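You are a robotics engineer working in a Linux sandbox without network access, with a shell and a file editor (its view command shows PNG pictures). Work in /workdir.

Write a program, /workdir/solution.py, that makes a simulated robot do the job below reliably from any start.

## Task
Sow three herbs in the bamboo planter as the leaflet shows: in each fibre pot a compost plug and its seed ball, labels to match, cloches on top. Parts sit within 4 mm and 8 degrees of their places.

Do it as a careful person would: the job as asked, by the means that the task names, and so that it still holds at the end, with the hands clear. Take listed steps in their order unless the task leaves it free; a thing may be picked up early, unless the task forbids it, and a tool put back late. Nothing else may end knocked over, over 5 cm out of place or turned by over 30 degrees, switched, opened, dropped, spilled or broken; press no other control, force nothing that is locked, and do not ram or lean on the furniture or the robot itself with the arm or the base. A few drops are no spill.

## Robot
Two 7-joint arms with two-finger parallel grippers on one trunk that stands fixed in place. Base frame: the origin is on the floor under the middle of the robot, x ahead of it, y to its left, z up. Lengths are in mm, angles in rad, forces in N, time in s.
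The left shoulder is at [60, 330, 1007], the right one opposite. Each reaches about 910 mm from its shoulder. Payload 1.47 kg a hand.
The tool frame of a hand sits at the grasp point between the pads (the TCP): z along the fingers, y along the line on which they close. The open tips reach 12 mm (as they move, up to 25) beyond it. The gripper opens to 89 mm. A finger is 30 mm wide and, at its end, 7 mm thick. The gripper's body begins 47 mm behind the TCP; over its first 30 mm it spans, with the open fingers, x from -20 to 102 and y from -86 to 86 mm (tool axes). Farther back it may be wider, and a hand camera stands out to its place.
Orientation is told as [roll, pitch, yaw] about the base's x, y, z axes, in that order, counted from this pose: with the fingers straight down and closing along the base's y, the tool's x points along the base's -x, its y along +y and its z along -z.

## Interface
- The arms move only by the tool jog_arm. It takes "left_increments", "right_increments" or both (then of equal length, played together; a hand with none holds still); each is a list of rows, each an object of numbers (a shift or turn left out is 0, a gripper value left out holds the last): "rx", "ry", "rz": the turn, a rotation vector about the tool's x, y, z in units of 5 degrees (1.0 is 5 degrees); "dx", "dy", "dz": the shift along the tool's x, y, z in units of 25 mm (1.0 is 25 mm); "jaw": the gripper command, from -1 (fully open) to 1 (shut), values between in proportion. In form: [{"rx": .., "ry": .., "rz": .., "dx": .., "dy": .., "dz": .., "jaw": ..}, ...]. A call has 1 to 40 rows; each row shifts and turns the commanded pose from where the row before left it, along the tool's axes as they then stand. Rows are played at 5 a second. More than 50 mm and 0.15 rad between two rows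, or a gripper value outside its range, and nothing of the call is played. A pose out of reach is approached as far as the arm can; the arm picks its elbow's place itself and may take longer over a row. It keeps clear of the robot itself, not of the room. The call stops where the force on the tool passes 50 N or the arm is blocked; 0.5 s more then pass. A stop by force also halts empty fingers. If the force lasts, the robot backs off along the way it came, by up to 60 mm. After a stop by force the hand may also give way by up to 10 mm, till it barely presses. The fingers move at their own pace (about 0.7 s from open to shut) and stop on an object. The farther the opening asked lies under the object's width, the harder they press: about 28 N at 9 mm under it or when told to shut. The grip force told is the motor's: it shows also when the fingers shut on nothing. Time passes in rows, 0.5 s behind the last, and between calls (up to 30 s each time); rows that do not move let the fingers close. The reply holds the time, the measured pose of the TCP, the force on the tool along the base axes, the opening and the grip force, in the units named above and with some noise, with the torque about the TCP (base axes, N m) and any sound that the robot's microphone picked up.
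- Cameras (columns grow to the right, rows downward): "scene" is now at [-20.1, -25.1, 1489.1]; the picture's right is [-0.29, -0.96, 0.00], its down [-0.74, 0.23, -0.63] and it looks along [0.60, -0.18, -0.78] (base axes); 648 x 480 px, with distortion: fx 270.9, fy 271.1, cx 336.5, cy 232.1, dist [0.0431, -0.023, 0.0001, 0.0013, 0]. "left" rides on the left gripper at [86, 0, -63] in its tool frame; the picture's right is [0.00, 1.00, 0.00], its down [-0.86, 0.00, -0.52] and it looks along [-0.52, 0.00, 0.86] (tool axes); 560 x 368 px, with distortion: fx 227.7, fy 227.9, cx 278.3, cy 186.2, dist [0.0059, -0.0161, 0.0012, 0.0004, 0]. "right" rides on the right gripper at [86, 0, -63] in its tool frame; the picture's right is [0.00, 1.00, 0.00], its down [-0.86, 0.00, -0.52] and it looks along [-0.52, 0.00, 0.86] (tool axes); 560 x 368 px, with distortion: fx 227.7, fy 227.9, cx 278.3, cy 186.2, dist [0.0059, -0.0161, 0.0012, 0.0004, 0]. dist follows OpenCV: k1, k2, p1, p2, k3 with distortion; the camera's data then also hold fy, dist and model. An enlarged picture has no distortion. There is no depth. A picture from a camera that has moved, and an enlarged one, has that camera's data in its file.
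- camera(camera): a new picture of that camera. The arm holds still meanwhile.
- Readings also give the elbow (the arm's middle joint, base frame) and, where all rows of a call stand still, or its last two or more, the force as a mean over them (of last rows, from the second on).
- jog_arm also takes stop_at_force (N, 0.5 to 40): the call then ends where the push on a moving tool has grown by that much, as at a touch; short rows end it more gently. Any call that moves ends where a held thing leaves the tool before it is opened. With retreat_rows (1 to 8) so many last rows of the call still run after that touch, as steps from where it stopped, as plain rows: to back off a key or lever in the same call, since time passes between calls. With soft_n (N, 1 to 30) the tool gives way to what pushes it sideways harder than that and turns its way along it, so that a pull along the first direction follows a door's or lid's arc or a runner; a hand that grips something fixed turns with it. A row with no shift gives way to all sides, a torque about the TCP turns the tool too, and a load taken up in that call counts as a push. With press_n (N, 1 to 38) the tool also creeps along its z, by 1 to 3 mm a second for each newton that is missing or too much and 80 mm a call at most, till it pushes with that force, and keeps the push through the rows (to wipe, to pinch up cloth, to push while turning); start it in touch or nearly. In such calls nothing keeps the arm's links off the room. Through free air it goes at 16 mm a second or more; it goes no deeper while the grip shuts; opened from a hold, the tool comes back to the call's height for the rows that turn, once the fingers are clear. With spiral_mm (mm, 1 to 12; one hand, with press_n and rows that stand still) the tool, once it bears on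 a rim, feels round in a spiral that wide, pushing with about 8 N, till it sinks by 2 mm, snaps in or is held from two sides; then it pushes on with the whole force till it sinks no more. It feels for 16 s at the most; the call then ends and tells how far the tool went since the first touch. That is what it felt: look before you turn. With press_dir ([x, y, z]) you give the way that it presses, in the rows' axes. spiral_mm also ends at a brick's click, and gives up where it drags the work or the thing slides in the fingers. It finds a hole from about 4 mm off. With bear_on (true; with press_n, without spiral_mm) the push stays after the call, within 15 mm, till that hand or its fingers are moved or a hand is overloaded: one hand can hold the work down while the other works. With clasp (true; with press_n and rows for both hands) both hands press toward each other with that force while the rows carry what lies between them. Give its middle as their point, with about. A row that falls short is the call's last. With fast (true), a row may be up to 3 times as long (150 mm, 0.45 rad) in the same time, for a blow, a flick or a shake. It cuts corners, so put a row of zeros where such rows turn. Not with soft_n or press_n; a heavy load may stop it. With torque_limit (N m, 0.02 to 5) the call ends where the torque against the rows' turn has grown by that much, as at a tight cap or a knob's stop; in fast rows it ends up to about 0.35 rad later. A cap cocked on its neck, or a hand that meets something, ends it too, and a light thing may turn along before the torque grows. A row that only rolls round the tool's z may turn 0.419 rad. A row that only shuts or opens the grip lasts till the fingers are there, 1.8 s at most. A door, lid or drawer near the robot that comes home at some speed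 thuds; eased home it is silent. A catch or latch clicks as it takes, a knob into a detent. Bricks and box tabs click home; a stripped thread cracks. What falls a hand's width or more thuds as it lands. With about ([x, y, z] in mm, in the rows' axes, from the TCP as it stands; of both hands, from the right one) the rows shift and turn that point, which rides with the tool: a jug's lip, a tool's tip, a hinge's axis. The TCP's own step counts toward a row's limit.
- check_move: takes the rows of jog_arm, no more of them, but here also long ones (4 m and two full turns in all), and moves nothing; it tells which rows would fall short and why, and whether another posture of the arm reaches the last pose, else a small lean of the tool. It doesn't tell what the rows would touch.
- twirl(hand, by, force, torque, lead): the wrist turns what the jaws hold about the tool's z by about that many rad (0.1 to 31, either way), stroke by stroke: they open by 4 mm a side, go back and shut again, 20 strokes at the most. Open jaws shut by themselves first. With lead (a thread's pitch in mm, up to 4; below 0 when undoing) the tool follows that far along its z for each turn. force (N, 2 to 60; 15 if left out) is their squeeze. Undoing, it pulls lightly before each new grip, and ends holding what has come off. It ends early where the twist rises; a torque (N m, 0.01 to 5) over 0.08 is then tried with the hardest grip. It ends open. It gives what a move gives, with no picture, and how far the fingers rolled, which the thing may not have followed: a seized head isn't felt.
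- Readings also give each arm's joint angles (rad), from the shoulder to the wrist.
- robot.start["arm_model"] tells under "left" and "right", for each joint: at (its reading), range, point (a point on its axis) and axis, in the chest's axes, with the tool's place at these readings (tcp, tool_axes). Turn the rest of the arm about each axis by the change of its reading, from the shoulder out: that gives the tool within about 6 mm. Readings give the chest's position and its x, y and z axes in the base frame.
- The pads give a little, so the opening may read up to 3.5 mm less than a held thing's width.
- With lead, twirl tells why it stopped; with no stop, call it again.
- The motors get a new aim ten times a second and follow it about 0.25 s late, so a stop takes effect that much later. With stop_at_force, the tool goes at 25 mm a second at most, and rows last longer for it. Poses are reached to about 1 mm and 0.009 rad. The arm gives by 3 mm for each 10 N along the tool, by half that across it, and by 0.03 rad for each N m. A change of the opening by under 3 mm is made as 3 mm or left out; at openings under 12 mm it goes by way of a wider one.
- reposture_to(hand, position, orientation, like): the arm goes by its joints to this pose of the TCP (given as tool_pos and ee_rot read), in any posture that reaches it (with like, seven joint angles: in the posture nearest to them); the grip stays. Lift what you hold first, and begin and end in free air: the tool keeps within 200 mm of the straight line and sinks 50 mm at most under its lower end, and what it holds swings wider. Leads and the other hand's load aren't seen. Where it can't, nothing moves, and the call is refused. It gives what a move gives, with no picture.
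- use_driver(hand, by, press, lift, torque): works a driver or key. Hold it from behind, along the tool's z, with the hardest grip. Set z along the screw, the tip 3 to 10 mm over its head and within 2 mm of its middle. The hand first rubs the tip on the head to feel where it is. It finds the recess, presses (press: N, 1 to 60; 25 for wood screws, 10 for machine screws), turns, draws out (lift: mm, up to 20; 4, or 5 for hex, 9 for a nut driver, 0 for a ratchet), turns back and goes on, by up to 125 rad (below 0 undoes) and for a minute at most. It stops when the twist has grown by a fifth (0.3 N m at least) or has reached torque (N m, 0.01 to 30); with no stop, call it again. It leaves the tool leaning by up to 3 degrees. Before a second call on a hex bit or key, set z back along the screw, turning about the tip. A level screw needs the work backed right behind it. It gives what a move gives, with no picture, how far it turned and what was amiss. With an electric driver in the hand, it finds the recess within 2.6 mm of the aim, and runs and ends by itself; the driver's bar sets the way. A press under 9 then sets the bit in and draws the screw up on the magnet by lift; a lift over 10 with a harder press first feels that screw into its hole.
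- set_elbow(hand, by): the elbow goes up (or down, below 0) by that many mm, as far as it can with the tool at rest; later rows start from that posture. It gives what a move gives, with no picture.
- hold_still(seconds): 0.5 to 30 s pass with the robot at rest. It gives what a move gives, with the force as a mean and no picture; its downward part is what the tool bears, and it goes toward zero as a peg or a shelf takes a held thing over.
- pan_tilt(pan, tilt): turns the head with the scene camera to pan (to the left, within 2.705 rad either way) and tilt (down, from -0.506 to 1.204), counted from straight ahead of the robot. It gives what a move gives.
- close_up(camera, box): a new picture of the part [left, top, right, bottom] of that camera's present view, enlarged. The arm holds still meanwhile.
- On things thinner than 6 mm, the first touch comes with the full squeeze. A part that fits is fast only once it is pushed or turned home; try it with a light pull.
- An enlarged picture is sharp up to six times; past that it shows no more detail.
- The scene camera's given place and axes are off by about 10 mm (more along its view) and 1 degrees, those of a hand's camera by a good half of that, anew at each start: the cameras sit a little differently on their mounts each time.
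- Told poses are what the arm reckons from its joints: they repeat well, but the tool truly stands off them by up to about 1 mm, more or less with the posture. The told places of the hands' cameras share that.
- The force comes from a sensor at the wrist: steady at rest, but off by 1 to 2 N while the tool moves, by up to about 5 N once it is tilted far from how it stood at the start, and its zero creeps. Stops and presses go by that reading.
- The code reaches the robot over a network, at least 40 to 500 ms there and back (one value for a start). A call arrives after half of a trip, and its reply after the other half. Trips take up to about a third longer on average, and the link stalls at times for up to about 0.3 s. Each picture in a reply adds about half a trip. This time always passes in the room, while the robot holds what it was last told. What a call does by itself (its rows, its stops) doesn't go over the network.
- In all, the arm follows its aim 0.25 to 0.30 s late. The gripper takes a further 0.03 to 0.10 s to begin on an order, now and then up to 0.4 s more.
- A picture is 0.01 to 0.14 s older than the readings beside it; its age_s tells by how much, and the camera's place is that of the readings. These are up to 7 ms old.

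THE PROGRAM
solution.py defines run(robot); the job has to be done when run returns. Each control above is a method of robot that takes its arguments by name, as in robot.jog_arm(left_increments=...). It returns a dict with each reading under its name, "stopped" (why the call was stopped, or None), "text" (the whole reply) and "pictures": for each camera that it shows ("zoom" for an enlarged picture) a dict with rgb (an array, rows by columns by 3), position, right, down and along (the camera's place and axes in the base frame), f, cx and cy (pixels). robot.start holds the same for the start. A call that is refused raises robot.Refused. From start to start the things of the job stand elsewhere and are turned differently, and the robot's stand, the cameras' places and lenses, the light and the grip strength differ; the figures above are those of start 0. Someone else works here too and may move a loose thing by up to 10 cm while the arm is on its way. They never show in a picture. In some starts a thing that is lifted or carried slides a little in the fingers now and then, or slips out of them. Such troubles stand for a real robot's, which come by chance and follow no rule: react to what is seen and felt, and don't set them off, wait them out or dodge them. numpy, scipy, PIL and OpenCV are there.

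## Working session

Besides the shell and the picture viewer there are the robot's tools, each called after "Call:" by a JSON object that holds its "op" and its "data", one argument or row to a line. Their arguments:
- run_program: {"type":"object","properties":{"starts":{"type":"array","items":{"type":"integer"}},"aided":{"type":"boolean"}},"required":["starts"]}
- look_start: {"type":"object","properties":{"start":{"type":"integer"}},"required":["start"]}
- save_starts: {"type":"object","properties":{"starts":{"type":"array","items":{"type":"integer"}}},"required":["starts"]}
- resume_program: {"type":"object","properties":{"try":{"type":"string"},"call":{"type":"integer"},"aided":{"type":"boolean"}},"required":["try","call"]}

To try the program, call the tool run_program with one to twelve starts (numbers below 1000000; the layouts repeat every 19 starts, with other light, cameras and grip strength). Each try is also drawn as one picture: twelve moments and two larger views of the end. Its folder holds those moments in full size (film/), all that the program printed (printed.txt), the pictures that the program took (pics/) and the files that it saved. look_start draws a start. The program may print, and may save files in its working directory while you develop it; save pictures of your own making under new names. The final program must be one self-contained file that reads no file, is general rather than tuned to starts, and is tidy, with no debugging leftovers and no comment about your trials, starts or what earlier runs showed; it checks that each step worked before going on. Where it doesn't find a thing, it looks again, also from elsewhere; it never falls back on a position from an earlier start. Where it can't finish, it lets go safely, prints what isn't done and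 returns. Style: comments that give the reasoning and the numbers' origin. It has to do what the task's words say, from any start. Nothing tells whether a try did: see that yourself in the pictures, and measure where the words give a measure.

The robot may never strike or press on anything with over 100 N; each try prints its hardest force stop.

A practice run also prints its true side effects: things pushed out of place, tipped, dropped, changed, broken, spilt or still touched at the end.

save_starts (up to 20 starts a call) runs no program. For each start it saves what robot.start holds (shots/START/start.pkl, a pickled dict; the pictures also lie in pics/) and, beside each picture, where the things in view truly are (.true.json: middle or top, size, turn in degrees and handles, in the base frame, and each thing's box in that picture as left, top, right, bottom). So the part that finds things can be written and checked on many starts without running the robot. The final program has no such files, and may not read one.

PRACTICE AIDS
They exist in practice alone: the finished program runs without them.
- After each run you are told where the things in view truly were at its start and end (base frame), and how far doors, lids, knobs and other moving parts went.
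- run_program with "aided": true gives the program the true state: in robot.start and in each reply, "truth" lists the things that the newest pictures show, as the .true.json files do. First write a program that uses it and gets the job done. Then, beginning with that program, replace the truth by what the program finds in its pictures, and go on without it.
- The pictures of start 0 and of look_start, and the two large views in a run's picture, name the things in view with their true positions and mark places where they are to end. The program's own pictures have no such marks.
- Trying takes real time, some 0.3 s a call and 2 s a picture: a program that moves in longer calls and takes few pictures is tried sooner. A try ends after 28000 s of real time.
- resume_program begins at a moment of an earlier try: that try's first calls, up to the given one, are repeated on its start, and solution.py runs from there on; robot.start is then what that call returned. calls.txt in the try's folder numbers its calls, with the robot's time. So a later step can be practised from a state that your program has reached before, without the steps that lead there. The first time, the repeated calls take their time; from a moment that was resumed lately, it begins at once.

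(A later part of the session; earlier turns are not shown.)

View /workdir/m1.png

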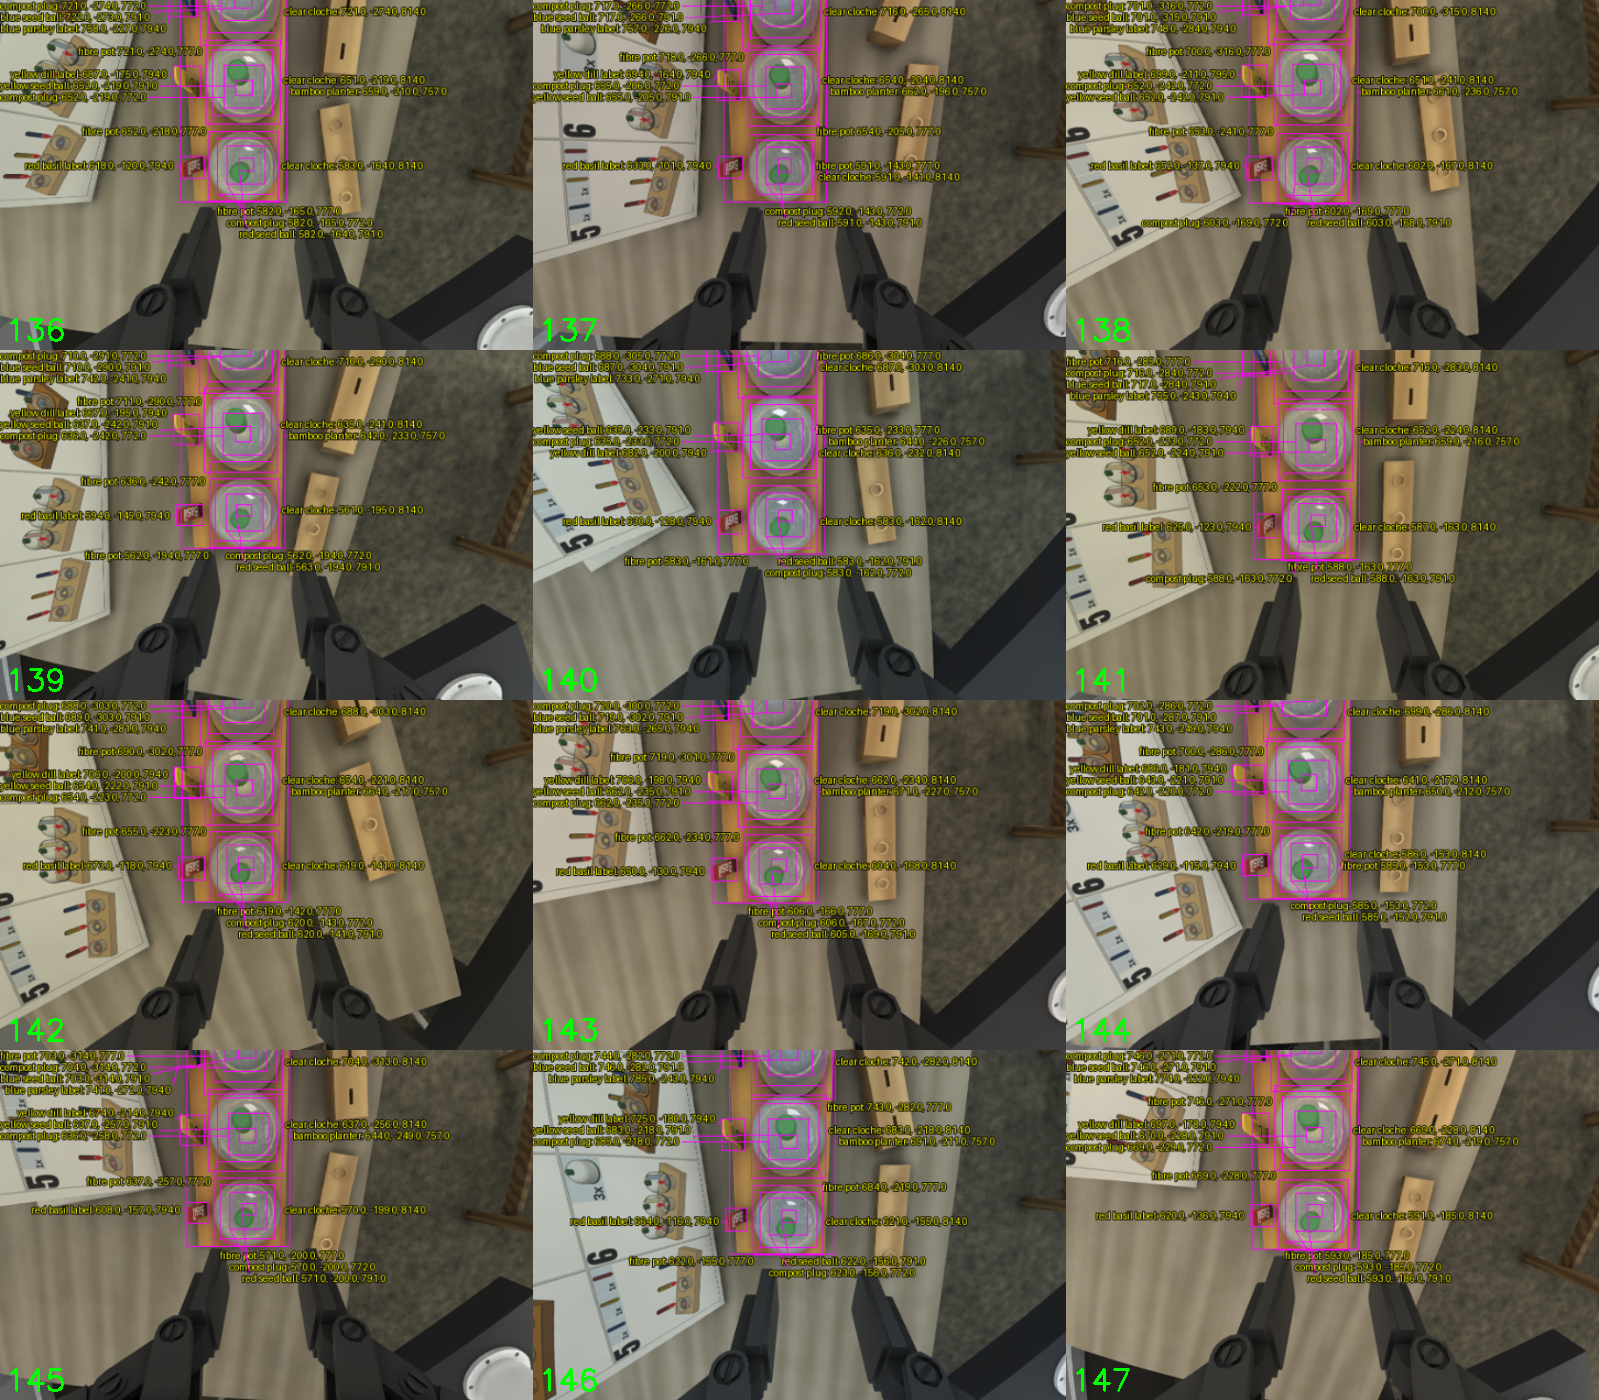

